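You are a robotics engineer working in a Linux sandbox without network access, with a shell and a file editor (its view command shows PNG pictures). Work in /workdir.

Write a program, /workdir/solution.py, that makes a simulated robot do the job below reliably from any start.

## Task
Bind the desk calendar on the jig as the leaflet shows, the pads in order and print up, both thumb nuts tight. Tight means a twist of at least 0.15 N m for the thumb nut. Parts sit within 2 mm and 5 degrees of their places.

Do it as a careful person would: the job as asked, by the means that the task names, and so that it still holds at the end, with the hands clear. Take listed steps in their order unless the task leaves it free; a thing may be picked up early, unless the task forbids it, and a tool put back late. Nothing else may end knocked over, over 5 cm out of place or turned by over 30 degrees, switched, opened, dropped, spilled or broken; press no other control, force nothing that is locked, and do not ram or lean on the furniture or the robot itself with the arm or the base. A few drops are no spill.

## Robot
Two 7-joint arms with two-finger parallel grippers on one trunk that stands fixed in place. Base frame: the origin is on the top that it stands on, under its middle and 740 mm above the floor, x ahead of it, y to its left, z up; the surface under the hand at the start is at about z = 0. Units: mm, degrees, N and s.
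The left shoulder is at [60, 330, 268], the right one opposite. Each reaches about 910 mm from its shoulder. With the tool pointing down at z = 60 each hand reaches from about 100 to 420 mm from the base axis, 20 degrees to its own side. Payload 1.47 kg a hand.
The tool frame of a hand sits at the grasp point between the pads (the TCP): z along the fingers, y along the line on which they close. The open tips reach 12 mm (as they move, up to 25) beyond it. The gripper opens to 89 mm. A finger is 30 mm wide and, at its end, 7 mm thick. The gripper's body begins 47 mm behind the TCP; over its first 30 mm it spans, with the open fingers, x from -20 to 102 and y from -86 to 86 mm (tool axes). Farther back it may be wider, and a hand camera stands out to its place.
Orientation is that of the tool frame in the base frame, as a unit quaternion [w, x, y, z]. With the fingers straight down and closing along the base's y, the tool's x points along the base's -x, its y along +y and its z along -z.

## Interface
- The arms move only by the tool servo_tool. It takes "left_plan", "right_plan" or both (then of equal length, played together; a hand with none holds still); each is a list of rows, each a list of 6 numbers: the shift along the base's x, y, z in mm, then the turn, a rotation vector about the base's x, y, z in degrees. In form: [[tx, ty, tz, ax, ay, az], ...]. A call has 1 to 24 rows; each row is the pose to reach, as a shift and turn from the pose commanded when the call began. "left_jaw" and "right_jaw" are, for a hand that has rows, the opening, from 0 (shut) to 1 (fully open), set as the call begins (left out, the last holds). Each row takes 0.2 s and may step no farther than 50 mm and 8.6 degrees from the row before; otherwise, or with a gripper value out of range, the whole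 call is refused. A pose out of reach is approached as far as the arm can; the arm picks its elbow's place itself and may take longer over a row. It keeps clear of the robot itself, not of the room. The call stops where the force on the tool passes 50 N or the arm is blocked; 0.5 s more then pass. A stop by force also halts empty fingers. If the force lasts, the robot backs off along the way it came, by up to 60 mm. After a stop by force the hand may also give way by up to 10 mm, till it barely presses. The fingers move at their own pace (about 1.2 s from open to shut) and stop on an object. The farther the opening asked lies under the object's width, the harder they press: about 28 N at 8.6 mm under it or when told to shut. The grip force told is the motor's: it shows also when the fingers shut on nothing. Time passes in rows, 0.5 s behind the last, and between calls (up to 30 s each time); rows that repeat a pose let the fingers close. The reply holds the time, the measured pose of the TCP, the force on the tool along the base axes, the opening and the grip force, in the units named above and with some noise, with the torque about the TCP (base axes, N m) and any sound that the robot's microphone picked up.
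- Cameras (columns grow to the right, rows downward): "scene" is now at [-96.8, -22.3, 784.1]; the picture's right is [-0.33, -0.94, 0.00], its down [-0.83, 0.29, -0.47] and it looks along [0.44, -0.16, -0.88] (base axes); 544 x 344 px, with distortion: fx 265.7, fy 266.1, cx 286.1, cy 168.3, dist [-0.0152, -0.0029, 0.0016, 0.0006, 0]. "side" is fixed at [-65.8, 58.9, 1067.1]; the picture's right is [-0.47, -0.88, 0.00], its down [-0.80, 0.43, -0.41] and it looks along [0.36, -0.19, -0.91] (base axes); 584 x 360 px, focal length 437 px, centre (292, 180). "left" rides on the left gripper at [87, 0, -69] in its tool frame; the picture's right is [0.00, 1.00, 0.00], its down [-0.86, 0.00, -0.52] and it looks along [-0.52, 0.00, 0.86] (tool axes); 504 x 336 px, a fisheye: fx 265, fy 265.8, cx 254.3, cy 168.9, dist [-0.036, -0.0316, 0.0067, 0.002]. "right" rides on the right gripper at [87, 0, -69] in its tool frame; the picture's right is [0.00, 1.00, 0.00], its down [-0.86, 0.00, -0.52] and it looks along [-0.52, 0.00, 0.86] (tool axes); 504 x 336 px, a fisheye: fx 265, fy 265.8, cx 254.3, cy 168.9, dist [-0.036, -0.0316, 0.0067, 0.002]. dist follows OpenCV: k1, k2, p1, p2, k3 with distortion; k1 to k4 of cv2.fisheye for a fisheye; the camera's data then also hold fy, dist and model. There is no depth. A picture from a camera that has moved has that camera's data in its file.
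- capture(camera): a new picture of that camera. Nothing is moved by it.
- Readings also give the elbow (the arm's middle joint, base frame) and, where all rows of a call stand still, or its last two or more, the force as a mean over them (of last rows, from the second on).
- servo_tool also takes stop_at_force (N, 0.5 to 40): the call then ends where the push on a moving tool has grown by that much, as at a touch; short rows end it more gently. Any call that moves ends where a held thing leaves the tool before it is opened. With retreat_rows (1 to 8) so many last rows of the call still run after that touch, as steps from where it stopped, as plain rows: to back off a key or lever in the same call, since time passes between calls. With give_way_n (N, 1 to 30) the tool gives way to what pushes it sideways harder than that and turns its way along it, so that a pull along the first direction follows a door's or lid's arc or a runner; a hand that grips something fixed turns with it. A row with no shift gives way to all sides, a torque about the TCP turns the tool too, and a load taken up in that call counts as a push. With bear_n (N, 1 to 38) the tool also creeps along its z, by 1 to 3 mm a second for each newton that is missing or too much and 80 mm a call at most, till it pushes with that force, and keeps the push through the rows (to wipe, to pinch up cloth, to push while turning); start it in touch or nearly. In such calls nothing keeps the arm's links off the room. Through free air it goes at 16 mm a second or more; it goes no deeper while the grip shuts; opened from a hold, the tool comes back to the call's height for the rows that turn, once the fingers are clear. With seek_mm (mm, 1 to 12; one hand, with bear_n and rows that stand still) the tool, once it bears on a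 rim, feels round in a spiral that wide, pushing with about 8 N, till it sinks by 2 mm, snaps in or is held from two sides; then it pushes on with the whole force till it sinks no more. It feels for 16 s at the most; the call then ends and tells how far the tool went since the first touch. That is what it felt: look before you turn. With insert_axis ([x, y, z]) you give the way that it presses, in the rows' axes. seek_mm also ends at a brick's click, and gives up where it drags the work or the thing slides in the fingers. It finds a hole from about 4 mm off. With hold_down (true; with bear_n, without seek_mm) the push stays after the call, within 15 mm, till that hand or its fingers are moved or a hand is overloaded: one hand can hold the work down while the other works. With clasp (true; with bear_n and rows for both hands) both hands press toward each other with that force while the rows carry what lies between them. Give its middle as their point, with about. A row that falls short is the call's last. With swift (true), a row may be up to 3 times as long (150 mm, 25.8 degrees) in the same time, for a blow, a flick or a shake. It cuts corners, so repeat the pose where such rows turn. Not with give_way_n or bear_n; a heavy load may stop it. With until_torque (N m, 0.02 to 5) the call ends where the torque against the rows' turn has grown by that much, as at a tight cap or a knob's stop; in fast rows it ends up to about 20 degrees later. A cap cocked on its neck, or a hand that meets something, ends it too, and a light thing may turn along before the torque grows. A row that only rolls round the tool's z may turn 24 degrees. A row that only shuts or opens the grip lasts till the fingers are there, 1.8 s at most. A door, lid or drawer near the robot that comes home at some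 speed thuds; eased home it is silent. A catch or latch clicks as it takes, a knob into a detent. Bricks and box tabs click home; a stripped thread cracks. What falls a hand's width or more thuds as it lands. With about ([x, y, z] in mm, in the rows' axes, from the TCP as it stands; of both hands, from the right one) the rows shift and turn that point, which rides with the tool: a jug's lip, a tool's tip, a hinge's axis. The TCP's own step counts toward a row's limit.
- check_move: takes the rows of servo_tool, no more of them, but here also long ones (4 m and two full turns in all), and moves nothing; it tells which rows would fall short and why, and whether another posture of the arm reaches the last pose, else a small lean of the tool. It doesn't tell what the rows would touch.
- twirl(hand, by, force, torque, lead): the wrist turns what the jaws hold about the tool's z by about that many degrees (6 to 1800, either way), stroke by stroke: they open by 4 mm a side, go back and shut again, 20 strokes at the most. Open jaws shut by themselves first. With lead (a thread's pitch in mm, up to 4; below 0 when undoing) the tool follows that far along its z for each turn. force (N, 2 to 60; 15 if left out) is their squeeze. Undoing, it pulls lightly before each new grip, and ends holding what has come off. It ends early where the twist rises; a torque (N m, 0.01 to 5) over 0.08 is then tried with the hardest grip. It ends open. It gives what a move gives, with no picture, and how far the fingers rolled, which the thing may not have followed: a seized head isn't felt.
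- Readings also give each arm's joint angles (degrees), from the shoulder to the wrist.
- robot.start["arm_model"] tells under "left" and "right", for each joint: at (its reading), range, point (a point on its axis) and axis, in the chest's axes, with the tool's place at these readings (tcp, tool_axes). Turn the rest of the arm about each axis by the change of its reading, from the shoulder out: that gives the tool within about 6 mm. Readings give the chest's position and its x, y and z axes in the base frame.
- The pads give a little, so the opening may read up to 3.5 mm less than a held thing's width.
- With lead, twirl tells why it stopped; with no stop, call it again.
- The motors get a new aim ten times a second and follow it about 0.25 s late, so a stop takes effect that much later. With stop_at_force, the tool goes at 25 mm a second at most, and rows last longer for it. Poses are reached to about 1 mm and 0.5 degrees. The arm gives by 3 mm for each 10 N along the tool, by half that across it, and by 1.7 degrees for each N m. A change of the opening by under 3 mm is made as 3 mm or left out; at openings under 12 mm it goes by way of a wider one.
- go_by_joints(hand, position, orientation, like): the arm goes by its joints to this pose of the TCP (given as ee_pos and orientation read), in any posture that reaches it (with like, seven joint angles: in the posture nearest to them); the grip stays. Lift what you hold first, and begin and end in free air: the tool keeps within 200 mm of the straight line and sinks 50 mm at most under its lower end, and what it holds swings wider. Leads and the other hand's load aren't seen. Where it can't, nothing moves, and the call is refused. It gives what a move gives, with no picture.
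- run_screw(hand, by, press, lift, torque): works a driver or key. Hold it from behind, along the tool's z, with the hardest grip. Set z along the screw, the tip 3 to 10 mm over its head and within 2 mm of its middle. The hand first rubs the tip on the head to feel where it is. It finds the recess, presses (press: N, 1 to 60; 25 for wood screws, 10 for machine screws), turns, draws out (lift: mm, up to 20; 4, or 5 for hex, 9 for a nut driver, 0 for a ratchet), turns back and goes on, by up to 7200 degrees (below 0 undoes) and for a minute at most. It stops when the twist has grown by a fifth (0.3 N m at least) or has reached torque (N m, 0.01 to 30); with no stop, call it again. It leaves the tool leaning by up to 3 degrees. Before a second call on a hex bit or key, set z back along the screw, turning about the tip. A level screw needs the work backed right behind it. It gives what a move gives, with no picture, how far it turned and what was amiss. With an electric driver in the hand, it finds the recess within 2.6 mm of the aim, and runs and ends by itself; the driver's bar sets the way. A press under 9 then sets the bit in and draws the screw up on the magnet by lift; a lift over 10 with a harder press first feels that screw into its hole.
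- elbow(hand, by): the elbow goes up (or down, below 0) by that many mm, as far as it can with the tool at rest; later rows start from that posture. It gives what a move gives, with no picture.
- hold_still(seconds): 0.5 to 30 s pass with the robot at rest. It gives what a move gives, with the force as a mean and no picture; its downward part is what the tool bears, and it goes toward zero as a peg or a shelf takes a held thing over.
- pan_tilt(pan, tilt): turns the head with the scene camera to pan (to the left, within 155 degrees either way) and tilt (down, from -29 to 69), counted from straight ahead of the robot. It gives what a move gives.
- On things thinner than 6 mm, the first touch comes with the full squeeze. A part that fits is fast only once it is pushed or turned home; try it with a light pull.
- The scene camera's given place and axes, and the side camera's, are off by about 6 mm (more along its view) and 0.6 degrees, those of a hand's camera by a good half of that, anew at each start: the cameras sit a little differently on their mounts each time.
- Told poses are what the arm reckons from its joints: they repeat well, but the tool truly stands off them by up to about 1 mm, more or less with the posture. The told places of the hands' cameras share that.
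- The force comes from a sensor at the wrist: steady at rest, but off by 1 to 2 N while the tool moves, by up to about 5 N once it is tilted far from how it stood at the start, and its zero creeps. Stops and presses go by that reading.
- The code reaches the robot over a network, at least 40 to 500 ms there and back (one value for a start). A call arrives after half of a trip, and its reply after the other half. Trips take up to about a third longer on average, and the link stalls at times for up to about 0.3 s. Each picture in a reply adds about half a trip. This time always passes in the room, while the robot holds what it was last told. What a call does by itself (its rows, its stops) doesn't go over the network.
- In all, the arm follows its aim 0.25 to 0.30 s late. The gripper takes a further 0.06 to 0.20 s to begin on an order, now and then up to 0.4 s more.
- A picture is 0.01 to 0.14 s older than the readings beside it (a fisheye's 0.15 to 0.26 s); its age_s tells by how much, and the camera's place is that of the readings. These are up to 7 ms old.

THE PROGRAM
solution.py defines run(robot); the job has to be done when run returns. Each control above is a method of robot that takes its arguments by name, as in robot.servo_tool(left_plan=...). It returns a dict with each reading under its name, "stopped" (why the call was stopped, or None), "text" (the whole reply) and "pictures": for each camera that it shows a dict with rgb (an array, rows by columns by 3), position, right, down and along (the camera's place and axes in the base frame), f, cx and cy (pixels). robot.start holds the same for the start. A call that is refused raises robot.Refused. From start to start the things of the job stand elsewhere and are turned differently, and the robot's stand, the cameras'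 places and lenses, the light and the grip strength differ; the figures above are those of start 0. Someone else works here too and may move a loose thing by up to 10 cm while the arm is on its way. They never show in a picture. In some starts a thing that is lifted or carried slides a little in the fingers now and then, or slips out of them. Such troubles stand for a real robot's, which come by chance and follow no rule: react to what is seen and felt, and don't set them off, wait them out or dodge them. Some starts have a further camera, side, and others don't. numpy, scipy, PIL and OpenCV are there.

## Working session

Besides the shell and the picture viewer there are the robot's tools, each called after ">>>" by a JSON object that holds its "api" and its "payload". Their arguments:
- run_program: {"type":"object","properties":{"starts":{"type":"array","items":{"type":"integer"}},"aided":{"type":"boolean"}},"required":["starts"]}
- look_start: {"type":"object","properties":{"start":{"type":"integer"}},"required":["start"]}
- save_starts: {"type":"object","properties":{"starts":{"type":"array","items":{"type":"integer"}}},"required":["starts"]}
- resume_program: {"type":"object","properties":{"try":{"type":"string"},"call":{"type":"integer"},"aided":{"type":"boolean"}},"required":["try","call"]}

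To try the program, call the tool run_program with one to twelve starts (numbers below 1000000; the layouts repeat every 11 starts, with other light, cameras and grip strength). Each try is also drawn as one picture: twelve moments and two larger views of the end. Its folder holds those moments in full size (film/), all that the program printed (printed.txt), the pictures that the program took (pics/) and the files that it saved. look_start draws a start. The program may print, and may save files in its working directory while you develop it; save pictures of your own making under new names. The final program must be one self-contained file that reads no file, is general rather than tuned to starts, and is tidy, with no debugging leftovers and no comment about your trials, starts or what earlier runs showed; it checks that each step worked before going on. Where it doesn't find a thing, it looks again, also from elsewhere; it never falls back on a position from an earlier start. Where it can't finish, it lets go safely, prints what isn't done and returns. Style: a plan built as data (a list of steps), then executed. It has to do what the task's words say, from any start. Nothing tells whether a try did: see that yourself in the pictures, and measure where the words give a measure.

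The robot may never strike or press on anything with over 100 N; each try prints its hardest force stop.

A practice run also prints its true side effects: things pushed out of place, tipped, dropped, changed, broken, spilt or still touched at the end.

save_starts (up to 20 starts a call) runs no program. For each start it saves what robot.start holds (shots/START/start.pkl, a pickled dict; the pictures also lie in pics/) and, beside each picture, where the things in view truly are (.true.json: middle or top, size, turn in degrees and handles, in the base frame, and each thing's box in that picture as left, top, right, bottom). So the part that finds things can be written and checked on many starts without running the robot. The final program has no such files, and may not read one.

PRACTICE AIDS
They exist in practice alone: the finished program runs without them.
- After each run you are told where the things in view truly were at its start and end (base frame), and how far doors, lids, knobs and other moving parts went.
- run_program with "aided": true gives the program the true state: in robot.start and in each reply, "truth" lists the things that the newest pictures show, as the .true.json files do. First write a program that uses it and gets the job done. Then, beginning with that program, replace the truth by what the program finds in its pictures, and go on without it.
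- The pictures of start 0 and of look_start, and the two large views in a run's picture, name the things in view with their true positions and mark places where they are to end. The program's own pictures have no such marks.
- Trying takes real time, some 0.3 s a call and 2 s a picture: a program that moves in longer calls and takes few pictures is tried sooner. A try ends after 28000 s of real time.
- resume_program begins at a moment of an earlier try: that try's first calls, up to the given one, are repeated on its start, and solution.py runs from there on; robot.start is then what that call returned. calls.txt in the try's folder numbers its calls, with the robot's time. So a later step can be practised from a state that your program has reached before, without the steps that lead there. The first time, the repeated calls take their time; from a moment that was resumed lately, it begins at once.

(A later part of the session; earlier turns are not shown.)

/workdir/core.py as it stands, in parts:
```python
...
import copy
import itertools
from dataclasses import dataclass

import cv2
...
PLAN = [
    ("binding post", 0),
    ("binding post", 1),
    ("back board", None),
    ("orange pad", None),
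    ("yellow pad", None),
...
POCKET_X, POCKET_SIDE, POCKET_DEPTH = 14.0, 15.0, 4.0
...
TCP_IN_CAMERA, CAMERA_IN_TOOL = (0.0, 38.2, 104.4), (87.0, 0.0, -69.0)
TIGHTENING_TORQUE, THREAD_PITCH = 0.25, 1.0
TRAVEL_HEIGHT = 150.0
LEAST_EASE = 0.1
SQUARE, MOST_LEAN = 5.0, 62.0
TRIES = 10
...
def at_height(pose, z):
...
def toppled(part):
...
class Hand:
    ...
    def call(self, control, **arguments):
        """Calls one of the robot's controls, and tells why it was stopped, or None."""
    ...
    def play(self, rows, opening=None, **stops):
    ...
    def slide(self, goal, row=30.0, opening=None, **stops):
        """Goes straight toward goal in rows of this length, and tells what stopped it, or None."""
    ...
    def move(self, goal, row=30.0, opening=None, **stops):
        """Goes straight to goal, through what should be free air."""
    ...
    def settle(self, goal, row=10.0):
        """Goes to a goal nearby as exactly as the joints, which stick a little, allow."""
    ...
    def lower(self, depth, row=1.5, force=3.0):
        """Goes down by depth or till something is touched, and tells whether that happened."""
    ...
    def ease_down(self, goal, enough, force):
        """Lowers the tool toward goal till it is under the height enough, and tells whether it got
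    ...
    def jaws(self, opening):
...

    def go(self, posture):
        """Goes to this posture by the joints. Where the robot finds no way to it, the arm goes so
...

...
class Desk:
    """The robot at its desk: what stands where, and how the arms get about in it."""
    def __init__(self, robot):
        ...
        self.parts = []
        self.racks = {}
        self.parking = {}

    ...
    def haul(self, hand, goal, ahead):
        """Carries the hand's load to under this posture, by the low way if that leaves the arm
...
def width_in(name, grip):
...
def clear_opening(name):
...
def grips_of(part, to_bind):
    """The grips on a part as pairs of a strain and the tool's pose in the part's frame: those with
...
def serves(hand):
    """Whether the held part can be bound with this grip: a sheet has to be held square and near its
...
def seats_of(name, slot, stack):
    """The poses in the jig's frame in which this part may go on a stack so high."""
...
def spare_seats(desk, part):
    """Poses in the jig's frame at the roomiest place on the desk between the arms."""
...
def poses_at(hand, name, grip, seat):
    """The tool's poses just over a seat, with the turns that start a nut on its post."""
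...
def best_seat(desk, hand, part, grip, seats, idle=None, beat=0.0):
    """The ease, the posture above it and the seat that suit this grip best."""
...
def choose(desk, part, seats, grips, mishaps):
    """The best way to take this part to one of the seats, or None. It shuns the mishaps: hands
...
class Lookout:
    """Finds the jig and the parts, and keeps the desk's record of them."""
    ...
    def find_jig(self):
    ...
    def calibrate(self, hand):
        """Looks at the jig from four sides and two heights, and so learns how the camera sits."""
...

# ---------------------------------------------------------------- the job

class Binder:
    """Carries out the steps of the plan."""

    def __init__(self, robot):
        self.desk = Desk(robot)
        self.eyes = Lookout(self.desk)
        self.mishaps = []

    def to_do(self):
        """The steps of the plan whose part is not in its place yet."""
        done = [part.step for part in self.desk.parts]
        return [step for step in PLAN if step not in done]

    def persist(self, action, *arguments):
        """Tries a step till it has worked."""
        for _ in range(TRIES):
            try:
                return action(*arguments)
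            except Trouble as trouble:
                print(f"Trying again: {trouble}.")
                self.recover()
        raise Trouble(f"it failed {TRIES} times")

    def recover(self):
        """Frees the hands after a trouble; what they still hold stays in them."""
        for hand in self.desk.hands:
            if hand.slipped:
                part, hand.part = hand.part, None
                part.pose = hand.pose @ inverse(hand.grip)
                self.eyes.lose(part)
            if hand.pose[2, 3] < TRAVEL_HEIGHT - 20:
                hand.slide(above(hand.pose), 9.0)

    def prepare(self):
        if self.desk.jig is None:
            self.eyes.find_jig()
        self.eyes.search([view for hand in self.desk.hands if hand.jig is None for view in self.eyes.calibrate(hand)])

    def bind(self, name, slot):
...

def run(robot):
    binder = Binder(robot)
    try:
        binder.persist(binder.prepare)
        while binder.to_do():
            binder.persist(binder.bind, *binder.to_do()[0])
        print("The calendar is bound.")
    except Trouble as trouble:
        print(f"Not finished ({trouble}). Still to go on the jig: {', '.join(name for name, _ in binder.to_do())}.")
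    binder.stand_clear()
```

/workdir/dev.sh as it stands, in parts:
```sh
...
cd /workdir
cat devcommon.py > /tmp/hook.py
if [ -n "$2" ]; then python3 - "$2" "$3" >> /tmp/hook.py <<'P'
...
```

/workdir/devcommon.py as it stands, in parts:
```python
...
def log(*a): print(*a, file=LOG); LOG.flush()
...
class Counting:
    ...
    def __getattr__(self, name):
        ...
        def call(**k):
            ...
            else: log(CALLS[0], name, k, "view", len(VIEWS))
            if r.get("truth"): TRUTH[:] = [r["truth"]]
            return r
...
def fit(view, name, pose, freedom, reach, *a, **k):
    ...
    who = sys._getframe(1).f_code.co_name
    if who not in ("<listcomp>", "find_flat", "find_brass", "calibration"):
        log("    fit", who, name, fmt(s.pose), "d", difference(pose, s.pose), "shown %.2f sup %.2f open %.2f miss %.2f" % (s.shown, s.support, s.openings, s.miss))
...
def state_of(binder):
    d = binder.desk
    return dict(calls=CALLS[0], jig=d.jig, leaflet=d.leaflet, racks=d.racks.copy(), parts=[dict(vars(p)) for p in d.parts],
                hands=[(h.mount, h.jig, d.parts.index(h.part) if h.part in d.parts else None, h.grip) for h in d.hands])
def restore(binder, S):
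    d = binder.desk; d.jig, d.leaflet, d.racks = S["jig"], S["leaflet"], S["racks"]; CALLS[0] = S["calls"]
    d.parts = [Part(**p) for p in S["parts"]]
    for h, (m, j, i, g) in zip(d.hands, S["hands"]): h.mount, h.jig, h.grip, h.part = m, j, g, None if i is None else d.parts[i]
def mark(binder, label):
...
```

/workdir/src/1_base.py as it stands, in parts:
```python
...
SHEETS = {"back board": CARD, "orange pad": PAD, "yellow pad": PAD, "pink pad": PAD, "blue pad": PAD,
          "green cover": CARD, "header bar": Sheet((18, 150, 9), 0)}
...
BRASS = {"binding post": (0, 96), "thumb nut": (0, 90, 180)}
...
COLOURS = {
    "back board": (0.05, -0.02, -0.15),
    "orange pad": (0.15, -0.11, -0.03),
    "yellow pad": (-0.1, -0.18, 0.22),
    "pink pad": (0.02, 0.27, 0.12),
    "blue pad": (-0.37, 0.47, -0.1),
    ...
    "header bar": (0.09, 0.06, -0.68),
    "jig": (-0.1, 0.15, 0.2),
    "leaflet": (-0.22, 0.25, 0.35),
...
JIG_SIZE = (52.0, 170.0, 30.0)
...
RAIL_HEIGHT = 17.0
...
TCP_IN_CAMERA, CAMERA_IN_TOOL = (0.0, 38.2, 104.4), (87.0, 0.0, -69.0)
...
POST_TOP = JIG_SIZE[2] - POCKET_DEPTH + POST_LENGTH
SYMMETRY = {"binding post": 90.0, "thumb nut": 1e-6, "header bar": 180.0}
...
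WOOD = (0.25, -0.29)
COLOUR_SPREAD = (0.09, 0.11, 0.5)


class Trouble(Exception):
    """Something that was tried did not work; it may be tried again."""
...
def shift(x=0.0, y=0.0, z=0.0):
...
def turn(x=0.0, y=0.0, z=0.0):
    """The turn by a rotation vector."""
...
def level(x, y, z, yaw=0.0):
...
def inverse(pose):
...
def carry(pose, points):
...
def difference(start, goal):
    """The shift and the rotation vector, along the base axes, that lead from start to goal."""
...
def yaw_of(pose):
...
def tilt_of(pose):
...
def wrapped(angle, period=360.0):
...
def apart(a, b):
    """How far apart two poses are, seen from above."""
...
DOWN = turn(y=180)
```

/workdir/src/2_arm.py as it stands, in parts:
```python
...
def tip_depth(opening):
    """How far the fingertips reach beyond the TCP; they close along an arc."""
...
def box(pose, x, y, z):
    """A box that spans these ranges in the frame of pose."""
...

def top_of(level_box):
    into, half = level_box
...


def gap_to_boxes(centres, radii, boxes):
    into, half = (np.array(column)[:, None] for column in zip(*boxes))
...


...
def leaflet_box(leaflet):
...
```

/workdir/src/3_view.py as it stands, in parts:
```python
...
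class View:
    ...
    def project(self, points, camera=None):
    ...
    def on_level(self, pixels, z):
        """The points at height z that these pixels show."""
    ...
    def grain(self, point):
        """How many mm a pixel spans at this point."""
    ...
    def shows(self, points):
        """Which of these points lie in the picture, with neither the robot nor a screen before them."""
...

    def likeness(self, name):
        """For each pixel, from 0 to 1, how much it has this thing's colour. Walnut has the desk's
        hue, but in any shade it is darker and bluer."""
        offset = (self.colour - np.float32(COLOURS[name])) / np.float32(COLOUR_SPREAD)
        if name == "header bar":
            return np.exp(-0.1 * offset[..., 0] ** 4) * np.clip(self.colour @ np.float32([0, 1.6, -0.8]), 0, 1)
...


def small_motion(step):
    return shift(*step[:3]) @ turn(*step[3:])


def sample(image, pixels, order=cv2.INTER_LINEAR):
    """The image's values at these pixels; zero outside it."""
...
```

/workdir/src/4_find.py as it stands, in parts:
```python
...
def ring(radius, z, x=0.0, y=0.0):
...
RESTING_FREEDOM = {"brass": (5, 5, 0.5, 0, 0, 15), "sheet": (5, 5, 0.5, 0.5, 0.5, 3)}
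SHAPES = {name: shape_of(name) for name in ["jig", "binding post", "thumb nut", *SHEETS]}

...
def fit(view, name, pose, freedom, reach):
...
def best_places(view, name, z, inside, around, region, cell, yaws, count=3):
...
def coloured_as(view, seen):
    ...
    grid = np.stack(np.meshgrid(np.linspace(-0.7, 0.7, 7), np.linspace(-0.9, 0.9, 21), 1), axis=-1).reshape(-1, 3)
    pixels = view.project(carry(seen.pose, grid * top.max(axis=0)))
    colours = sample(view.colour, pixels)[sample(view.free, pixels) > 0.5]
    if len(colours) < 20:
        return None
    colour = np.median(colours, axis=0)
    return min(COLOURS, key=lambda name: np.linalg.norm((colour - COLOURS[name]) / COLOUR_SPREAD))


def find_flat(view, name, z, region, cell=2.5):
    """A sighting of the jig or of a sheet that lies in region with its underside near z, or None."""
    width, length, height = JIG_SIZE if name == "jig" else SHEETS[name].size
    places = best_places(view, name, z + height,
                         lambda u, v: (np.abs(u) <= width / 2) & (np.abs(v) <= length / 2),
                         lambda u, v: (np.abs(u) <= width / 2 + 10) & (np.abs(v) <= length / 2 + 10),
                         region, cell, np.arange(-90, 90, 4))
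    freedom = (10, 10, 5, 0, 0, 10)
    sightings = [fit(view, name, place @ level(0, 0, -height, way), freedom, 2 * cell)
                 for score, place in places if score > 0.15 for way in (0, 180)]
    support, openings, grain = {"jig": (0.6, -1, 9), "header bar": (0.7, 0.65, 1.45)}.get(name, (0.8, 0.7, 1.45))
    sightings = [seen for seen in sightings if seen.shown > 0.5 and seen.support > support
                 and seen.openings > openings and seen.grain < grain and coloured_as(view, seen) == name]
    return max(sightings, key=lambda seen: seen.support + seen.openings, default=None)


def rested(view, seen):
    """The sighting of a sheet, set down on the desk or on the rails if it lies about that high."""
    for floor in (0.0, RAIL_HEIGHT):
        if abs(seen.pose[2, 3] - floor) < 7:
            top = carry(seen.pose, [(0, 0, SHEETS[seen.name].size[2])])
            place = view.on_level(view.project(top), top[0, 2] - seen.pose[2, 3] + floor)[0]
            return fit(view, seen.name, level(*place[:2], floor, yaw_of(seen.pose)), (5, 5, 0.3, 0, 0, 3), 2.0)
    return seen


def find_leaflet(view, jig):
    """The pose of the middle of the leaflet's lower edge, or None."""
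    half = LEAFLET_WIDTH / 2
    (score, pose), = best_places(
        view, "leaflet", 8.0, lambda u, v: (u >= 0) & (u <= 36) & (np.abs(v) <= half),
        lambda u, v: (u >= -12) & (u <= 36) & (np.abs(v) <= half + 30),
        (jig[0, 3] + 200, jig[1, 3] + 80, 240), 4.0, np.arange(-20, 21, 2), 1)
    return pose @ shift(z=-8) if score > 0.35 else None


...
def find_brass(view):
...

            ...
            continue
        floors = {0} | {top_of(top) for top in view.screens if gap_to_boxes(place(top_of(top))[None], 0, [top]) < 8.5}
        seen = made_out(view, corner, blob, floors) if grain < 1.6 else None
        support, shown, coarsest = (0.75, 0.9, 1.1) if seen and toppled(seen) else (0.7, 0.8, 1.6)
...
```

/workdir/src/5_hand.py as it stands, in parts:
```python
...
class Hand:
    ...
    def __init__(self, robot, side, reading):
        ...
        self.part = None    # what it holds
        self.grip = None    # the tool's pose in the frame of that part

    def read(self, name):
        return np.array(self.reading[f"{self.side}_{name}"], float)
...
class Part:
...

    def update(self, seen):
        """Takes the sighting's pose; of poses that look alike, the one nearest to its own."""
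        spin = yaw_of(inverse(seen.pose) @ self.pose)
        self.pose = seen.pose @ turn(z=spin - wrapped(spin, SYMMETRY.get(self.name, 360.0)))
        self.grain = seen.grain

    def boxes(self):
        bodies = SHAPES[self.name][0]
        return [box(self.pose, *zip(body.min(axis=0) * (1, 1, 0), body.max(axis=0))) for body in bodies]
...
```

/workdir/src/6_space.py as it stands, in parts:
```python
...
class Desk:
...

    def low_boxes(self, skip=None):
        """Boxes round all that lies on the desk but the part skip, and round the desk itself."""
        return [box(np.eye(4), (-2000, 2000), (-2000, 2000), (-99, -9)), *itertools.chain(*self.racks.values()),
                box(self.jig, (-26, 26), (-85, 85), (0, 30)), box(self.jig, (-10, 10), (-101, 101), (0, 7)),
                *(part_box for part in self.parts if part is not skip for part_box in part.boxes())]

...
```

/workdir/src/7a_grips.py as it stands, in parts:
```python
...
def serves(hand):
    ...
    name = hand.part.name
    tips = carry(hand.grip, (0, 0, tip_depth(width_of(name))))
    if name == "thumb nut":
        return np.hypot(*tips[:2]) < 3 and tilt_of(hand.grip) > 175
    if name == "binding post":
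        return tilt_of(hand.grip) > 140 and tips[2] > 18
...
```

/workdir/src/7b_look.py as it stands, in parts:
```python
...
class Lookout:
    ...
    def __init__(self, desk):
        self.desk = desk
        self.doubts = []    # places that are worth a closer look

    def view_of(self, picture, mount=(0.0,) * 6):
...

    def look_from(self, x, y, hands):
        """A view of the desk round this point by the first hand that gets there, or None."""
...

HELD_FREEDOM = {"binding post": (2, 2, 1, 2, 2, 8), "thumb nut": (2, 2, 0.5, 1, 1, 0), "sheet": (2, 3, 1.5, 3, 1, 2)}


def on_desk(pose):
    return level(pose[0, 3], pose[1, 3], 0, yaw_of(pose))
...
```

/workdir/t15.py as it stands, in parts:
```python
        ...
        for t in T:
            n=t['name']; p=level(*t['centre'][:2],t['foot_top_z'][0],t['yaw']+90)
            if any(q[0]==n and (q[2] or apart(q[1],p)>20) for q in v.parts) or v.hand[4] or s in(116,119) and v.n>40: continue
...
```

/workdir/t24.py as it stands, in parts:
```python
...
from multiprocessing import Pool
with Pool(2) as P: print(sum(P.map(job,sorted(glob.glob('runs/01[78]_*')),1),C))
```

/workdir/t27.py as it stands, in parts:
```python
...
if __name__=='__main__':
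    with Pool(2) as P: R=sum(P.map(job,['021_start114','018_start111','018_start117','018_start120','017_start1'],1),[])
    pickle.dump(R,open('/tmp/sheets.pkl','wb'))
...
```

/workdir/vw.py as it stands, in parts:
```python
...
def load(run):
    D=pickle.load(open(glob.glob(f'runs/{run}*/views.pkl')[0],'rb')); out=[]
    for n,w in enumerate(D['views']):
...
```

```bash
cd /workdir && cp -r src /tmp/src_before && cat > /tmp/e.py <<'E'
from sub import *
# ---- colours
between('src/1_base.py','    "back board": (0.05,','    "jig": (-0.1','''    "back board": (0.05, -0.03, -0.2),
    "orange pad": (0.17, -0.145, -0.15),
    "yellow pad": (-0.085, -0.2, 0.17),
    "pink pad": (0.02, 0.255, 0.05),
    "blue pad": (-0.37, 0.475, -0.1),
    "green cover": (-0.535, 0.01, -0.35),
    "header bar": (0.095, 0.035, -0.7),
''')
sub('src/1_base.py','COLOUR_SPREAD = (0.09, 0.11, 0.5)\n','COLOUR_SPREAD = (0.09, 0.11, 0.5)\nSHADE_TINT = (0.115, -0.115, 0.0)\n')
sub('src/3_view.py','''        offset = (self.colour - np.float32(COLOURS[name])) / np.float32(COLOUR_SPREAD)
''','''        offset = colour_offset(self.colour, name)
''')
sub('src/3_view.py','''def small_motion(''','''def colour_offset(colours, name):
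    """How far these colours lie from the thing's, in spreads. In the shade all things look warmer."""
    offset = colours - np.float32(COLOURS[name])
    return (offset + offset[..., 2:] * np.float32(SHADE_TINT)) / np.float32(COLOUR_SPREAD)


def small_motion(''')
sub('src/4_find.py','''np.linalg.norm((colour - COLOURS[name]) / COLOUR_SPREAD))''','''np.linalg.norm(colour_offset(colour, name) * (1, 1, 0.5)))''')
sub('src/4_find.py','''    pixels = view.project(carry(seen.pose, grid * top.max(axis=0)))
    colours = sample(view.colour, pixels)[sample(view.free, pixels) > 0.5]
''','''    points = carry(seen.pose, grid * top.max(axis=0))
    colours = sample(view.colour, view.project(points))[view.shows(points)]
''')
# ---- sheets
between('src/4_find.py','def find_flat(','def find_leaflet(','''def find_flat(view, name, z, region, cell=2.5):
    """A sighting of the jig or of a sheet that lies in region with its underside near z, or None."""
    width, length, height = JIG_SIZE if name == "jig" else SHEETS[name].size
    places = best_places(view, name, z + height,
                         lambda u, v: (np.abs(u) <= width / 2) & (np.abs(v) <= length / 2),
                         lambda u, v: (np.abs(u) <= width / 2 + 10) & (np.abs(v) <= length / 2 + 10),
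                         region, cell, np.arange(-90, 90, 4))
    sightings = [fit(view, name, place @ level(0, 0, -height, way), (10, 10, 5, 0, 0, 10), 2 * cell)
                 for score, place in places if score > 0.15 for way in (0, 180)]
    sightings = [seen for seen in sightings if seen.shown > 0.5 and coloured_as(view, seen) == name]
    if name in SHEETS:
        sightings = [rested(view, seen) for seen in sightings[:4] if seen.grain < 1.45]
    support, openings = {"jig": (0.6, -1), "header bar": (0.7, 0.65)}.get(name, (0.8, 0.7))
    sightings = [seen for seen in sightings if seen.shown > 0.5 and seen.support > support and seen.openings > openings]
    return max(sightings, key=lambda seen: seen.support + seen.openings, default=None)


def rested(view, seen):
    """The sighting of a sheet, set level on what it lies on if it fits so, else aslant."""
    top, flat = carry(seen.pose, [(0, 0, SHEETS[seen.name].size[2])]), []
    for floor in {0, RAIL_HEIGHT, *view.floors_at(seen.pose[:3, 3], 30)}:
        if abs(seen.pose[2, 3] - floor) < 7:
            place = view.on_level(view.project(top), top[0, 2] - seen.pose[2, 3] + floor)[0]
            flat.append(fit(view, seen.name, level(*place[:2], floor, yaw_of(seen.pose)), (5, 5, 0.3, 0, 0, 3), 2.0))
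    best = min(flat or [seen], key=lambda seen: seen.miss)
    if best.miss < 0.35:
        return best
    aslant = min((fit(view, seen.name, seen.pose @ turn(*tilt), (8, 8, 12, 12, 15, 6), 4.0) for tilt in SLANTS),
                 key=lambda seen: seen.miss)
    return aslant if aslant.miss < best.miss - 0.1 else best


''')
sub('src/4_find.py','''SHAPES = {name''','''HELD_FREEDOM = {"binding post": (2, 2, 1, 2, 2, 8), "thumb nut": (2, 2, 0.5, 1, 1, 0), "sheet": (2, 3, 1.5, 3, 1, 2)}
SLANTS = ((0, 0), (0, 15), (0, -15), (12, 0), (-12, 0), (0, 35), (0, -35))
SHAPES = {name''')
sub('src/4_find.py','''        floors = {0} | {top_of(top) for top in view.screens if gap_to_boxes(place(top_of(top))[None], 0, [top]) < 8.5}
''','''        floors = {0} | {floor for floor in view.floors_at(place(0)[0], 80) if floor in view.floors_at(place(floor)[0], 2)}
''')
sub('src/3_view.py','''    def likeness(''','''    def floors_at(self, point, margin):
        """The heights of the screens' tops that come within margin of this point, seen from above."""
        return {round(half[2] - into[2, 3]) for into, half in self.screens
                if into[2, 2] > 0.999 and np.all(np.abs(carry(into, point)[:2]) < half[:2] + margin)}

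    def likeness(''')
between('src/2_arm.py','def top_of(','def gap_to_boxes(','')
# ---- parts
between('src/5_hand.py','    def update(self, seen):','    def boxes(','''    def update(self, seen):
        """Takes the sighting's pose; of poses that look alike, the one nearest to its own."""
        spin = yaw_of(inverse(seen.pose) @ self.pose)
        period = SYMMETRY.get(self.name, 360.0) if abs(seen.pose[2, 2]) > 0.5 else 360.0
        self.pose = seen.pose @ turn(z=spin - wrapped(spin, period))
        self.grain = seen.grain

''')
sub('src/5_hand.py','''        self.grip = None    # the tool's pose in the frame of that part
''','''        self.grip = None    # the tool's pose in the frame of that part
        self.sure = False   # whether a picture has borne that grip out
''')
sub('src/7a_grips.py','''    tips = carry(hand.grip, (0, 0, tip_depth(width_of(name))))
''','''    tips = carry(hand.grip, (0, 0, tip_depth(width_of(name))))
    if not hand.sure:
        return False
''')
# ---- looking
sub('src/7b_look.py','''        self.doubts = []    # places that are worth a closer look
''','''        self.leads = []     # where parts were last known to be
        self.doubts = []    # where brass was seen that could not be made out
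        self.viewpoints = []
''')
between('src/7b_look.py','    def look_from(','def on_desk(','''    def look_at(self, place, closer=False):
        """A view of this place by the nearest free hand that gets there, if it can from a new
        viewpoint; or None."""
        desk = self.desk
        stands = ((140, 0), (140, 70), (190, 100)) if closer else ((220, 0), (170, 60))
        for hand in sorted(desk.hands, key=lambda hand: (hand.part is not None, apart(hand.pose, shift(*place)))):
            idle, options = desk.parks(desk.other(hand))[0], []
            for yaw, (height, back) in itertools.product(range(0, 360, 45), stands):
                pose = level(*place[:2], height + place[2], yaw) @ shift(-back) @ DOWN
                ease, posture = desk.reach(hand, [pose], hand.opening, desk.low_boxes(), idle, 0.4)
                if posture is not None:
                    stale = sum(np.exp(-(np.linalg.norm(carry(pose, CAMERA_IN_TOOL) - eye) / 100) ** 2)
                                for eye in self.viewpoints)
                    options.append((ease - back / 400 - np.abs(posture - hand.posture).max() / 1000 - stale, posture))
            for _, posture in sorted(options, key=lambda option: -option[0])[:2]:
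                try:
                    desk.make_room(hand, idle)
                    desk.travel(hand, posture)
                except Trouble:
                    continue
                self.viewpoints.append(carry(hand.pose, CAMERA_IN_TOOL))
                return self.look(hand)
        return None

    def sight(self, view, names):
        """Sightings of loose brass, and of the sheets with these names."""
        desk = self.desk
        bound = [(part.name, part.pose) for part in desk.parts if part.step and part.name in BRASS]
        screens = [*desk.fixtures(), *(screen for part in desk.parts for screen in part.boxes()
                                       if part.step or part.name in SHEETS and part.name not in names)]
        view = without(view, bound, screens)
        sightings, doubts = find_brass(view)
        self.doubts += [place for place in doubts if self.on_top(place)]
        for name in names:
            if name in SHEETS and (view.likeness(name) * view.free > 0.5).sum() > 500:
                known = [part.pose[:3, 3] for part in desk.loose(name)]
                region = (*known[0][:2], 130) if known else (*view.on_level([view.centre - (0, 40)], 0)[0, :2], 280)
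                heights = [known[0][2] if known else 0 if name == "header bar" else 10]
                heights += [desk.stack(), POST_TOP] if self.lost_at_jig() else []
                sightings.append(next(filter(None, (find_flat(view, name, z, region, 3.0) for z in heights)), None))
        return [seen for seen in sightings if seen and self.on_top(seen.pose[:3, 3])]

    def note(self, view, names):
        """Records what the view shows of brass and of the parts with these names, and returns those parts."""
        desk, noted, sightings = self.desk, [], self.sight(view, names)
        for seen in sightings:
            kin = [part for part in desk.loose(seen.name)
                   if all(other is seen or apart(other.pose, part.pose) > 12 for other in sightings)]
            part = min(kin, key=lambda part: apart(part.pose, seen.pose), default=None)
            if seen.name in desk.missing() and (part is None or apart(part.pose, seen.pose) > 12):
                part = Part(seen.name, seen.pose, seen.grain)
                desk.parts.append(part)
            if part is not None:
                if seen.grain < part.grain + 0.1 or apart(part.pose, seen.pose) > 12:
                    part.update(seen)
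                if part.name in SHEETS and abs(part.pose[2, 3] - RAIL_HEIGHT) < 1.5 and tilt_of(part.pose) < 1:
                    desk.racks[part.name] = rack_boxes(part.pose)
                noted.append(part)
        return noted

    def on_top(self, place):
        """Whether this point lies over the desk."""
        x, y, _ = carry(inverse(self.desk.jig), place)
        return place[0] > 40 and x < 400 and -500 < y < 640

    def lost_at_jig(self):
        return any(apart(shift(*lead), self.desk.jig) < 130 for lead in self.leads)

    def hints(self, visited):
        """The places that call for a look, the likeliest first, each with how often it has had one."""
        desk = self.desk
        brass = [part.pose for part in desk.parts if part.name in BRASS]
        sheets = [sheet for part in desk.loose(*SHEETS) for sheet in part.boxes()]
        doubts = [place for place in self.doubts if set(desk.missing()) & set(BRASS)
                  and all(apart(shift(*place), pose) > 20 for pose in brass)]
        plain = [place for place in doubts if not sheets or gap_to_boxes(place[None, None], 0, sheets) > 30]
        rounds = [(self.leads, 1), (plain, 1), (self.leads, 3), (doubts, 2 * bool(self.leads or len(visited) > 14))]
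        for places, most in rounds:
            for place in places:
                visits = sum(np.hypot(*(place - spot)[:2]) < 45 for spot in visited)
                if visits < most:
                    yield place, visits

    def search(self, views=()):
        """Looks over the desk till all parts are on record: where there are hints first, then
        wherever most is still unseen."""
        desk, views, visited = self.desk, list(views), []
        cells = [(x, y, 0.0) for x in range(110, 700, 50) for y in range(-650, 500, 50)]
        cells = np.array([cell for cell in cells if self.on_top(cell)
                          and gap_to_boxes(np.array([[cell]]) + (0, 0, 20), 0, [leaflet_box(desk.leaflet)]) > 0])
        closeness = np.exp(-(np.linalg.norm(cells[:, None] - cells, axis=2) / 120) ** 2)
        worth = np.exp(-np.linalg.norm(cells - [*self.leads, desk.jig[:3, 3]][0], axis=1) / (150 if self.leads else 300))
        for _ in range(45):
            for view in views:
                self.note(view, desk.missing())
                worth *= [0.15 if view.grain(cell) < 1.3 and view.shows(ring(30, 0, *cell[:2])).mean() > 0.9 else 1
                          for cell in cells]
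            if not desk.missing():
                self.leads, self.doubts, self.viewpoints = [], [], []
                return
            spot, visits = next(self.hints(visited), (cells[(closeness @ worth * worth ** 0.3).argmax()], 0))
            visited.append(spot)
            worth *= 1 - 0.8 * np.exp(-(np.linalg.norm((cells - spot)[:, :2], axis=1) / 80) ** 2)
            view = self.look_at(spot * (1, 1, 0), closer=visits > 0)
            views = [] if view is None else [view]
        raise Trouble("not found: " + ", ".join(desk.missing()))

    def locate(self, hand, part, leeway):
        """Looks at a loose part from close by; it has to be within leeway of where it was."""
        before, view = part.pose, self.look(hand)
        part.grain = np.inf
        if part not in self.note(view, [part.name]):
            seen = fit(view, part.name, part.pose, RESTING_FREEDOM["brass" if part.name in BRASS else "sheet"], 4.0)
            if seen.support < 0.6 or seen.shown < 0.5:
                self.lose(part)
                raise Trouble(f"the {part.name} is no longer where it was")
            part.update(seen)
        if np.abs(difference(before, part.pose)).max() > leeway:
            raise Trouble(f"the {part.name} does not lie as it was last seen")

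    def lose(self, part):
        self.desk.parts.remove(part)
        self.leads.insert(0, part.pose[:3, 3] * (1, 1, 0))

    def inspect(self, hand):
        """Sees how the held part sits between the fingers."""
        name, view = hand.part.name, self.look(hand)
        freedom = np.array(HELD_FREEDOM[name if name in BRASS else "sheet"])
        for wide in (1, 3):
            seen = fit(view, name, hand.pose @ inverse(hand.grip), wide * freedom, 4.0 * wide)
            hand.sure = seen.support > (0.6 if wide == 1 else 0.75)
            if hand.sure:
                hand.grip = inverse(seen.pose) @ hand.pose
                return


def in_seat(view, name, seat):
    """Whether the view shows this part at this pose."""
    seen = fit(view, name, seat, (2, 2, 2, 2, 2, 2), 3.0)
    return seen.support > 0.6 and seen.shown > 0.3 and np.all(np.abs(difference(seat, seen.pose)) < (4, 4, 3, 4, 4, 5))


''')
sub('src/6_space.py','''    def low_boxes(self, skip=None):
        """Boxes round all that lies on the desk but the part skip, and round the desk itself."""
        return [box(np.eye(4), (-2000, 2000), (-2000, 2000), (-99, -9)), *itertools.chain(*self.racks.values()),
                box(self.jig, (-26, 26), (-85, 85), (0, 30)), box(self.jig, (-10, 10), (-101, 101), (0, 7)),
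''','''    def fixtures(self):
        """Boxes round the jig, its foot and the racks."""
        return [box(self.jig, (-26, 26), (-85, 85), (0, 30)), box(self.jig, (-10, 10), (-101, 101), (0, 7)),
                *itertools.chain(*self.racks.values())]

    def low_boxes(self, skip=None):
        """Boxes round the desk itself and all that is on it but the part skip."""
        return [box(np.eye(4), (-2000, 2000), (-2000, 2000), (-99, -9)), *self.fixtures(),
''')
E
python3 /tmp/e.py && grep -h "fit confirm" runs/018_*/log.txt | sed 's/.*confirm \([a-z]* [a-z]*\) (.*d \[\(.*\)\] shown \([0-9.]*\) sup \([0-9.]*\).*/\1 \2 \3 \4/' | python3 -c "
import sys,numpy as np,collections
np.set_printoptions(precision=2,suppress=True,linewidth=200)
D=collections.defaultdict(list)
for l in sys.stdin: w=l.split(); D[w[0]+' '+w[1]].append([float(x) for x in w[2:]])
for k,v in D.items(): v=np.array(v); print(k,len(v),np.abs(v[:,:6]).max(0),v[:,2].min(),v[:,2].max(),v[:,6:].min(0))"
```

```text
binding post 18 [2.21 1.53 1.6  1.02 2.01 0.59] -1.6 0.61 [1.   0.69]
back board 9 [1.04 1.01 1.86 1.26 1.16 1.13] -0.21 1.86 [1.   0.76]
orange pad 9 [0.77 1.09 0.47 0.28 0.72 0.66] -0.47 0.16 [1.   0.91]
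yellow pad 9 [0.71 0.72 0.67 0.35 0.24 0.56] -0.67 -0.05 [1.   0.96]
pink pad 9 [0.68 0.77 0.62 0.2  1.   0.23] -0.62 0.14 [1.   0.95]
blue pad 9 [0.85 0.96 0.52 0.27 0.47 0.49] -0.52 0.12 [1.   0.92]
green cover 8 [0.41 1.22 0.59 0.45 0.81 0.8 ] -0.59 -0.1 [1.   0.92]
header bar 8 [0.79 1.58 1.29 0.77 0.61 0.42] -1.29 0.1 [1.   0.74]
thumb nut 16 [1.63 1.63 1.62 0.89 0.68 0.19] -1.62 0.12 [1.   0.76]
```

```bash
cd /workdir && grep -B3 -A12 -h "TROUBLE the \(orange pad\|back board\|blue pad\) \(is no\|has been\)" runs/018_*/log.txt | grep -E "seen (orange|back|blue)|TROUBLE|choose" | cut -c1-120 | head -30
```

```text
!!! TROUBLE the back board is no longer where it was
!!! TROUBLE the orange pad is no longer where it was
    seen blue pad (181.4 -356.9 17.2 | 0.0 0.0 -6.3) grain 0.92 sup 1.00
!!! TROUBLE the blue pad has been moved
    choose blue pad (181.4 -356.9 17.2 | 0.0 0.0 -6.3) ('left', np.float64(-0.39), '(185.4 -321.3 39.4 | 0.0 30.0 83.7)'
    choose blue pad (181.4 -356.9 17.2 | 0.0 0.0 -6.3) ('right', np.float64(-0.15), '(179.5 -374.1 38.8 | 0.0 40.0 -96.3
    seen blue pad (180.6 -356.9 16.9 | 0.0 0.0 -6.4) grain 0.92 sup 1.00
    seen blue pad (205.9 -384.7 17.2 | 0.0 0.0 -3.9) grain 0.77 sup 0.86
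!!! TROUBLE the blue pad has been moved
    choose blue pad (205.9 -384.7 17.2 | 0.0 0.0 -3.9) ('right', np.float64(0.45), '(205.1 -397.5 39.4 | 0.0 30.0 -93.9)
    seen blue pad (205.4 -384.7 16.8 | 0.0 0.0 -3.8) grain 0.91 sup 1.00
!!! TROUBLE the orange pad is no longer where it was
    seen back board (319.3 -456.6 17.1 | 0.0 0.0 26.5) grain 0.87 sup 0.97
!!! TROUBLE the back board has been moved
    choose back board (319.3 -456.6 17.1 | 0.0 0.0 26.5) ('right', np.float64(0.93), '(319.3 -456.6 36.1 | 0.0 -0.0 116.
    seen back board (319.5 -456.1 16.8 | 0.0 0.0 26.5) grain 0.84 sup 0.99
    seen back board (319.4 -456.1 16.7 | 0.0 0.0 26.5) grain 0.58 sup 0.98
```

```bash
cd /workdir && cat > /tmp/e.py <<'E'
from sub import *
sub('src/6_space.py','''        self.racks = {}
''','''        self.racks = {}     # for a sheet's name, boxes round the rack that it was found on
        self.lifted = set()  # the names of the parts that have been picked up
''')
sub('src/7b_look.py','''                if part.name in SHEETS and abs(part.pose[2, 3] - RAIL_HEIGHT) < 1.5 and tilt_of(part.pose) < 1:
''','''                if part.name in SHEETS.keys() - desk.lifted and abs(part.pose[2, 3] - RAIL_HEIGHT) < 6:
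''')
sub('src/1_base.py','import itertools\n','import itertools\nimport re\n')
sub('src/1_base.py','TIGHTENING_TORQUE, THREAD_PITCH = 0.25, 1.0\n','TIGHT, TIGHTENING_TORQUE, THREAD_PITCH = 0.15, 0.25, 1.0\n')
open('src/8_job.py','w').write('''

# ---------------------------------------------------------------- the job

class Binder:
    """Carries out the steps of the plan."""

    def __init__(self, robot):
        self.desk = Desk(robot)
        self.eyes = Lookout(self.desk)
        self.mishaps = []   # hands, each with a tool pose at which it failed to take a part
        self.slack = set()  # the pockets whose nut has not been felt to be tight

    def to_do(self):
        """The steps of the plan whose part is not in its place yet."""
        done = [part.step for part in self.desk.parts]
        return [step for step in PLAN if step not in done]

    def persist(self, action, *arguments):
        """Tries a step till it has worked."""
        for attempt in range(TRIES):
            try:
                if attempt:
                    self.recover()
                return action(*arguments)
            except Trouble as trouble:
                print(f"Setback: {trouble}.")
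        raise Trouble(f"a step failed {TRIES} times")

    def recover(self):
        """Raises the hands after a trouble; what they still hold stays in them."""
        for hand in self.desk.hands:
            if hand.slipped:
                part, hand.part = hand.part, None
                part.pose = hand.pose @ inverse(hand.grip)
                self.eyes.lose(part)
            if hand.pose[2, 3] < TRAVEL_HEIGHT - 20:
                hand.slide(above(hand.pose), 9.0)

    def prepare(self):
        if self.desk.jig is None:
            self.eyes.find_jig()
        self.eyes.search([view for hand in self.desk.hands if hand.jig is None for view in self.eyes.calibrate(hand)])

    def bind(self, name, slot):
        """One step of the plan."""
        desk = self.desk
        seats = seats_of(name, slot, desk.stack())
        if name in desk.missing() and self.eyes.lost_at_jig() and self.seated_after_all(name, seats[0]):
            desk.parts.append(Part(name, desk.jig @ seats[0], step=(name, slot)))
            return
        hand, seat = self.deliver(name, seats)
        part = hand.part
        if name == "thumb nut":
            self.screw_on(hand, seat, slot)
        elif name == "binding post":
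            self.set_post(hand, seat)
        else:
            self.thread(hand, seat)
        self.release(hand, seat)
        if not in_seat(self.eyes.look(hand), name, hand.jig @ seat):
            self.eyes.lose(part)
            raise Trouble(f"the {name} is not seen in its place")
        part.step = (name, slot)

    def seated_after_all(self, name, seat):
        """Whether a part that was lost at the jig is in its seat."""
        views = (self.eyes.look_at(self.desk.jig[:3, 3], closer) for closer in (False, True))
        return any(view and in_seat(view, name, self.desk.jig @ seat) for view in views)

    def deliver(self, name, seats):
        """Brings a part of this name to above a seat, and returns the hand and that seat. A part
        that cannot go on as it is held is set down and taken anew."""
        for _ in range(5):
            hand = next((hand for hand in self.desk.hands if hand.part), None) or self.fetch(name, seats)
            seat = self.bring(hand, seats) if serves(hand) else None
            if seat is not None:
                return hand, seat
            self.set_aside(hand)
        raise Trouble(f"no grip on the {name} serves")

    def fetch(self, name, seats):
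        """Picks up the nearest part of this name, and returns the hand that holds it. Where it
        lies awkwardly, any grip will do that gets it to a better place."""
        desk = self.desk
        self.eyes.search()
        for part in sorted(desk.loose(name), key=lambda part: (toppled(part), apart(part.pose, desk.jig @ seats[0]))):
            choice = choose(desk, part, seats, grips_of(part, True), self.mishaps)
            if choice is None or choice.merit < (0.5 if name == "thumb nut" else 0.0):
                relay = choose(desk, part, spare_seats(desk, part), grips_of(part, False), self.mishaps)
                choice = relay if relay and (choice is None or relay.merit > choice.merit + 0.1) else choice
            if choice is not None:
                self.take(part, choice)
                return choice.hand
        desk.lifted.discard(name)
        self.eyes.lose(part)
        raise Trouble(f"no hand can take the {name}")

    def take(self, part, choice):
        """Looks at the part twice on the way down to it, grips it and lifts it a little."""
        desk, hand, name = self.desk, choice.hand, part.name
        self.mishaps.append((hand, part.pose @ choice.grip))
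        desk.make_room(hand, choice.idle)
        desk.travel(hand, choice.posture)
        self.eyes.locate(hand, part, 20.0)
        hand.move(shift(z=35) @ part.pose @ choice.grip, 20.0, clear_opening(name))
        self.eyes.locate(hand, part, 10.0)
        tool = part.pose @ choice.grip
        hand.settle(shift(z=25) @ tool)
        if hand.slide(tool, 4.0, stop_at_force=6.0) and hand.pose[2, 3] > tool[2, 3] + 2.5:
            raise Trouble(f"the fingers met something on their way to the {name}")
        hand.jaws(max(0.0, width_in(name, choice.grip) - 9))
        if not width_in(name, choice.grip) - 4.5 < hand.opening < width_of(name) + 3:
            hand.jaws(clear_opening(name))
            raise Trouble(f"the fingers did not close on the {name}")
        self.mishaps.pop()
        desk.lifted.add(name)
        hand.part, hand.grip, hand.sure = part, inverse(part.pose) @ hand.pose, False
        hand.move(shift(z=25) @ hand.pose, 6.0)
        self.eyes.inspect(hand)

    def bring(self, hand, seats):
        """Carries the held part to above the seat that suits best, and returns that seat, or None
        if it can get to none."""
        _, posture, seat = best_seat(self.desk, hand, hand.part, hand.grip, seats)
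        if posture is not None:
            self.desk.haul(hand, posture, poses_at(hand, hand.part.name, hand.grip, seat))
        return seat

    def hover(self, hand, pose):
        """Holds the part at this pose in the jig's frame, and sees that it still sits well in the fingers."""
        hand.move(hand.jig @ pose @ hand.grip, 20.0)
        self.eyes.inspect(hand)
        if not serves(hand):
            raise Trouble(f"the {hand.part.name} has shifted in the fingers")

    def release(self, hand, seat):
        part, hand.part = hand.part, None
        part.pose = hand.jig @ seat
        hand.jaws(clear_opening(part.name))
        hand.move(shift(z=45) @ hand.pose, 9.0)

    def set_aside(self, hand):
        """Sets the held part down on a free place of the desk."""
        part, seat = hand.part, self.bring(hand, spare_seats(self.desk, hand.part))
        if seat is None:
            raise Trouble(f"there is no place to set the {part.name} down")
        hand.move(hand.jig @ shift(z=10) @ seat @ hand.grip, 20.0)
        hand.lower(18)
        self.release(hand, seat)
        if tilt_of(seat) > SQUARE or not hand.sure:
            self.eyes.lose(part)

    def set_post(self, hand, seat):
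        """Stands the post on the jig beside its pocket, to feel the top and to see both at one
        level, then lowers it into the pocket."""
        name = hand.part.name
        beside = shift(0, -20 * np.sign(seat[1, 3]), POCKET_DEPTH) @ seat
        self.hover(hand, shift(z=10) @ beside)
        hand.move(hand.jig @ shift(z=6) @ beside @ hand.grip)
        if not hand.lower(14):
            raise Trouble("the post does not meet the jig")
        top, view = hand.pose[2, 3], self.eyes.look(hand)
        post = hand.pose @ inverse(hand.grip)
        jig = fit(without(view, [(name, post)]), "jig", hand.jig, (2, 2, 1, 0.3, 0.3, 0.5), 2.0).pose
        post[2, 3] = jig[2, 3] + JIG_SIZE[2]
        hand.grip = inverse(fit(view, name, post, (2, 2, 0, 1, 1, 5), 2.0).pose) @ hand.pose
        hand.move(shift(z=3) @ hand.pose)
        if not hand.ease_down(jig @ shift(z=-3) @ seat @ hand.grip, top - POCKET_DEPTH + 1.5, 3.0):
            raise Trouble("the post does not go into its pocket")

    def thread(self, hand, seat):
        """Lowers a sheet over both posts, till the fingertips are just above the stack."""
        over = at_height(seat, POST_TOP)
        self.hover(hand, shift(z=12) @ over)
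        hand.move(hand.jig @ shift(z=5) @ over @ hand.grip)
        goal = hand.jig @ shift(z=3) @ seat @ hand.grip
        if not hand.ease_down(goal, goal[2, 3] + 2.5, 7.0):
            raise Trouble(f"the {hand.part.name} does not go down the posts")

    def screw_on(self, hand, seat, slot):
        """Sets the nut on its post, starts it under a light push, and spins it down till it is tight.
        One that binds long before it is down is spun off again."""
        over, turned = at_height(seat, POST_TOP), 0.0
        self.slack.add(slot)
        self.hover(hand, shift(z=10) @ over)
        hand.settle(hand.jig @ shift(z=4) @ over @ hand.grip)
        if not hand.lower(14, 1.0, 4.0):
            raise Trouble("the nut does not meet its post")
        for _ in range(3):
            hand.play([(0, 0, 0, 0, 0, -8 * row) for row in range(1, 9)], bear_n=5)
        for _ in range(8):
            angle, twist = hand.twirl(720, TIGHTENING_TORQUE)
            turned += angle
            if twist > 1.2 * TIGHT and turned < 900:
                hand.twirl(-turned - 720, 2 * TIGHTENING_TORQUE)
                raise Trouble("the nut binds before it is down")
            if twist > 1.2 * TIGHT:
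                self.slack.remove(slot)
                return

    def stand_clear(self):
        """Sets down what is still held, and parks the arms."""
        actions = [(self.set_aside, hand) for hand in self.desk.hands if hand.part and not hand.slipped]
        actions += [(self.desk.park, hand) for hand in self.desk.hands if self.desk.jig is not None]
        for action, hand in actions:
            try:
                action(hand)
            except Trouble as trouble:
                print(f"While clearing away: {trouble}.")
''')
open('src/9_run.py','w').write('''

def run(robot):
    binder = Binder(robot)
    try:
        binder.persist(binder.prepare)
        for name, slot in PLAN:
            binder.persist(binder.bind, name, slot)
    except Trouble as trouble:
        print(f"Giving up: {trouble}.")
    binder.stand_clear()
    left = [f"put on the {name}" for name, _ in binder.to_do()] + ["tighten a thumb nut"] * len(binder.slack)
    print("Not done: " + ", ".join(left) + "." if left else "The calendar is bound.")
''')
sub('src/5_hand.py','''    def go(self, posture):''','''    def twirl(self, angle, torque):
        """Spins the nut between the fingers, and returns how far they rolled and the twist that stopped them."""
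        stopped = self.call("twirl", hand=self.side, by=float(angle), force=25, torque=torque,
                            lead=float(np.sign(angle)) * THREAD_PITCH) or ""
        told = re.search(r"([0-9.]+) N m", stopped)
        return abs(self.reading["fingers rolled"]), float(told[1]) if told else torque * ("torque asked" in stopped)

    def go(self, posture):''')
# the dev hook restarts in the middle of the plan
sub('src/9_run.py','''        for name, slot in PLAN:
''','''        for name, slot in binder.to_do():
''')
sub('devcommon.py','''racks=d.racks.copy(), parts''','''racks=d.racks.copy(), lifted=set(d.lifted), parts''')
sub('devcommon.py','''CALLS[0] = S["calls"]
''','''CALLS[0] = S["calls"]; d.lifted = S.get("lifted", set())
''')
sub('devcommon.py','''h.mount, h.jig, h.grip, h.part = m, j, g, None if i is None else d.parts[i]''','''h.mount, h.jig, h.grip, h.part, h.sure = m, j, g, None if i is None else d.parts[i], True''')
sub('devcommon.py','''("<listcomp>", "find_flat", "find_brass", "calibration")''','''("<listcomp>", "<genexpr>", "find_flat", "made_out", "rested", "calibration")''')
sub('devcommon.py','''            if r.get("truth")''','''            if name == "twirl": log("    keys:", [k for k in r if not k.startswith(("left_", "right_"))])
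            if r.get("truth")''')
E
python3 /tmp/e.py && ./build.sh final && python3 -m pyflakes core.py 2>/dev/null; grep -n "fingers rolled" -m2 -r runs/018_start118/calls.txt runs/01[45]*/printed.txt | head; head -c 600 runs/018_start118/calls.txt; cat t18.py | head -30
```

```text
1 5.2 s go_by_joints
2 6.5 s hold_still
3 8.0 s go_by_joints
4 9.2 s hold_still
5 9.5 s capture
6 11.6 s servo_tool
7 11.8 s capture
8 14.5 s servo_tool
9 17.3 s go_by_joints
10 18.5 s hold_still
11 18.7 s capture
12 20.8 s servo_tool
13 21.0 s capture
14 23.8 s servo_tool
15 26.6 s go_by_joints
16 27.8 s hold_still
17 28.1 s capture
18 30.2 s servo_tool
19 30.4 s capture
20 33.1 s servo_tool
21 35.7 s go_by_joints
22 36.9 s hold_still
23 37.1 s capture
24 39.2 s servo_tool
25 39.5 s capture
26 43.5 s servo_tool
27 47.2 s go_by_joints
28 48.5 s hold_still
29 52.2 s go_by_joints
30 53.4 s hold_"""whole job planned offline for each layout, with fake motions: how often is the low way taken?"""
from off import *
from t3 import desk_of
import time,sys
np.set_printoptions(suppress=True,linewidth=200)
EV=[]
def go(self,q): setq(self,q); EV.append('go')
def move(self,goal,*a,**k):
    q=self.arm.follow(self.posture,goal); assert q is not None; setq(self,q)
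def trace(self,poses):
    setq(self,self.arm.through(self.posture,poses)[-1]); z=[(p@inverse(self.grip))[2,3] for p in poses]; EV.append('low%d z%.0f-%.0f'%(len(poses),min(z),max(z)))
Hand.go=go; Hand.move=move; Hand.trace=trace; Hand.call=lambda *a,**k:None
def carry_over(d,part,seats,grips):
    c=choose(d,part,seats,grips,[])
    return c
def do(d,part,c,seats):
    h=c.hand; d.make_room(h,c.idle); d.travel(h,c.posture); h.move(part.pose@c.grip); h.part,h.grip=part,c.grip; h.reading[h.side+'_opening']=width_of(part.name)
    h.move(shift(z=25)@h.pose); e,q,seat=best_seat(d,h,part,c.grip,seats); EV.append('|'); d.haul(h,q,poses_at(h,part.name,c.grip,seat))
    P=poses_at(h,part.name,c.grip,seat); e2=d.ease(h,h.arm.through(h.posture,P),clear_opening(part.name),d.low_boxes(part))
    for p in P: h.move(p)
    h.part=None; h.move(shift(z=45)@h.pose); part.pose=d.jig@seat
    return 'merit %.2f seat %.2f real %.2f J3 %.0f/%.0f'%(c.merit,e,e2,q[2],h.posture[2])
if __name__=='__main__':
  for i in map(int,sys.argv[1:]):
    d=desk_of(i); print('layout',i)
    for name,slot in PLAN:
        t=time.time(); EV.clear(); part=min(d.loose(name),key=lambda p:apart(p.pose,d.jig)); seats=seats_of(name,slot,d.stack())
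        try:
            c=choose(d,part,seats,grips_of(part,True),[]); r=''
            if c is None or c.merit<(0.5 if name=='thumb nut' else 0):
```

```bash
cd /workdir && cat > t28.py <<'E'
# sheet detection over saved views
from vw import *
import collections,time
from multiprocessing import Pool
def job(run):
    C=collections.Counter(); s=int(run.split('start')[1]); V=load(run); D=pickle.load(open(glob.glob(f'runs/{run}*/views.pkl')[0],'rb'))
    for v in V[1:(17 if run[:3]!='021' else 30)]:
        if v.hand[4]: continue
        T=[t for t in (D['views'][v.n].get('truth') or truth(s%11)) if t['name'].replace('walnut ','') in SHEETS]
        v.screens=[box(v.jig,(-26,26),(-85,85),(0,30))]
        for name in SHEETS:
            t=[t for t in T if t['name'].endswith(name)]; seen=None; t0=time.time()
            if (v.likeness(name)*v.free>.5).sum()>500:
                seen=find_flat(v,name,0 if name=='header bar' else 10,(*v.on_level([v.centre-(0,40)],0)[0,:2],280),3.0); C['time']+=time.time()-t0; C['calls']+=1
            if t: t=t[0]; p=level(*t['centre'][:2],t['foot_top_z'][0],t['yaw']+90); vis=v.shows(carry(p,np.vstack(SHAPES[name][0]))).all() and v.grain(p[:3,3])<1.3
            else: vis=False
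            if seen:
                e=carry(seen.pose,(0,0,SHEETS[name].size[2]/2))-t['centre'] if t else np.full(3,99); dy=wrapped(yaw_of(seen.pose)-yaw_of(p),SYMMETRY.get(name,360)) if t else 0
                ok=t and np.abs(e).max()<6 and abs(dy)<3 and abs(tilt_of(seen.pose)-t.get('tilt',0))<3; C[name,'ok' if ok else 'BAD']+=1
                if not ok: print(run,v.n,name,e.round(1),round(dy),'tilt %.0f g%.2f m%.2f s%.2f sh%.2f'%(tilt_of(seen.pose),seen.grain,seen.miss,seen.support,seen.shown))
            elif vis: C[name,'missed']+=1; print(run,v.n,name,'missed g%.2f'%v.grain(p[:3,3]))
    return C
runs=[d[5:] for d in sorted(glob.glob('runs/01[78]_*'))]+['021_start114']
with Pool(2) as P: print(sorted(sum(P.map(job,runs,1),collections.Counter()).items(),key=str))
E
export OMP_NUM_THREADS=1 OPENBLAS_NUM_THREADS=1; time python3 t28.py
```

```text
Still running in the background as job /tmp/bash_jobs.1000/350ea3f925d7 (pid 6640).
```

```bash
cd /workdir; cat /tmp/bash_jobs.1000/350ea3f925d7/stdout; ps aux | grep t28 | head; free -m
```

```text
[('calls', 835), ('time', 2186.5505125522614), (('back board', 'BAD'), 28), (('back board', 'ok'), 43), (('blue pad', 'BAD'), 7), (('blue pad', 'ok'), 44), (('green cover', 'BAD'), 1), (('green cover', 'missed'), 1), (('green cover', 'ok'), 11), (('header bar', 'BAD'), 11), (('header bar', 'missed'), 4), (('header bar', 'ok'), 116), (('orange pad', 'BAD'), 1), (('orange pad', 'missed'), 1), (('orange pad', 'ok'), 13), (('pink pad', 'ok'), 8), (('yellow pad', 'BAD'), 4), (('yellow pad', 'ok'), 15)]
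agent     6970  0.0  0.0   4320  2624 ?        S    13:20   0:00 grep t28
               total        used        free      shared  buff/cache   available
Mem:            3984         314        3675          13         222        3670
Swap:              0           0           0
```

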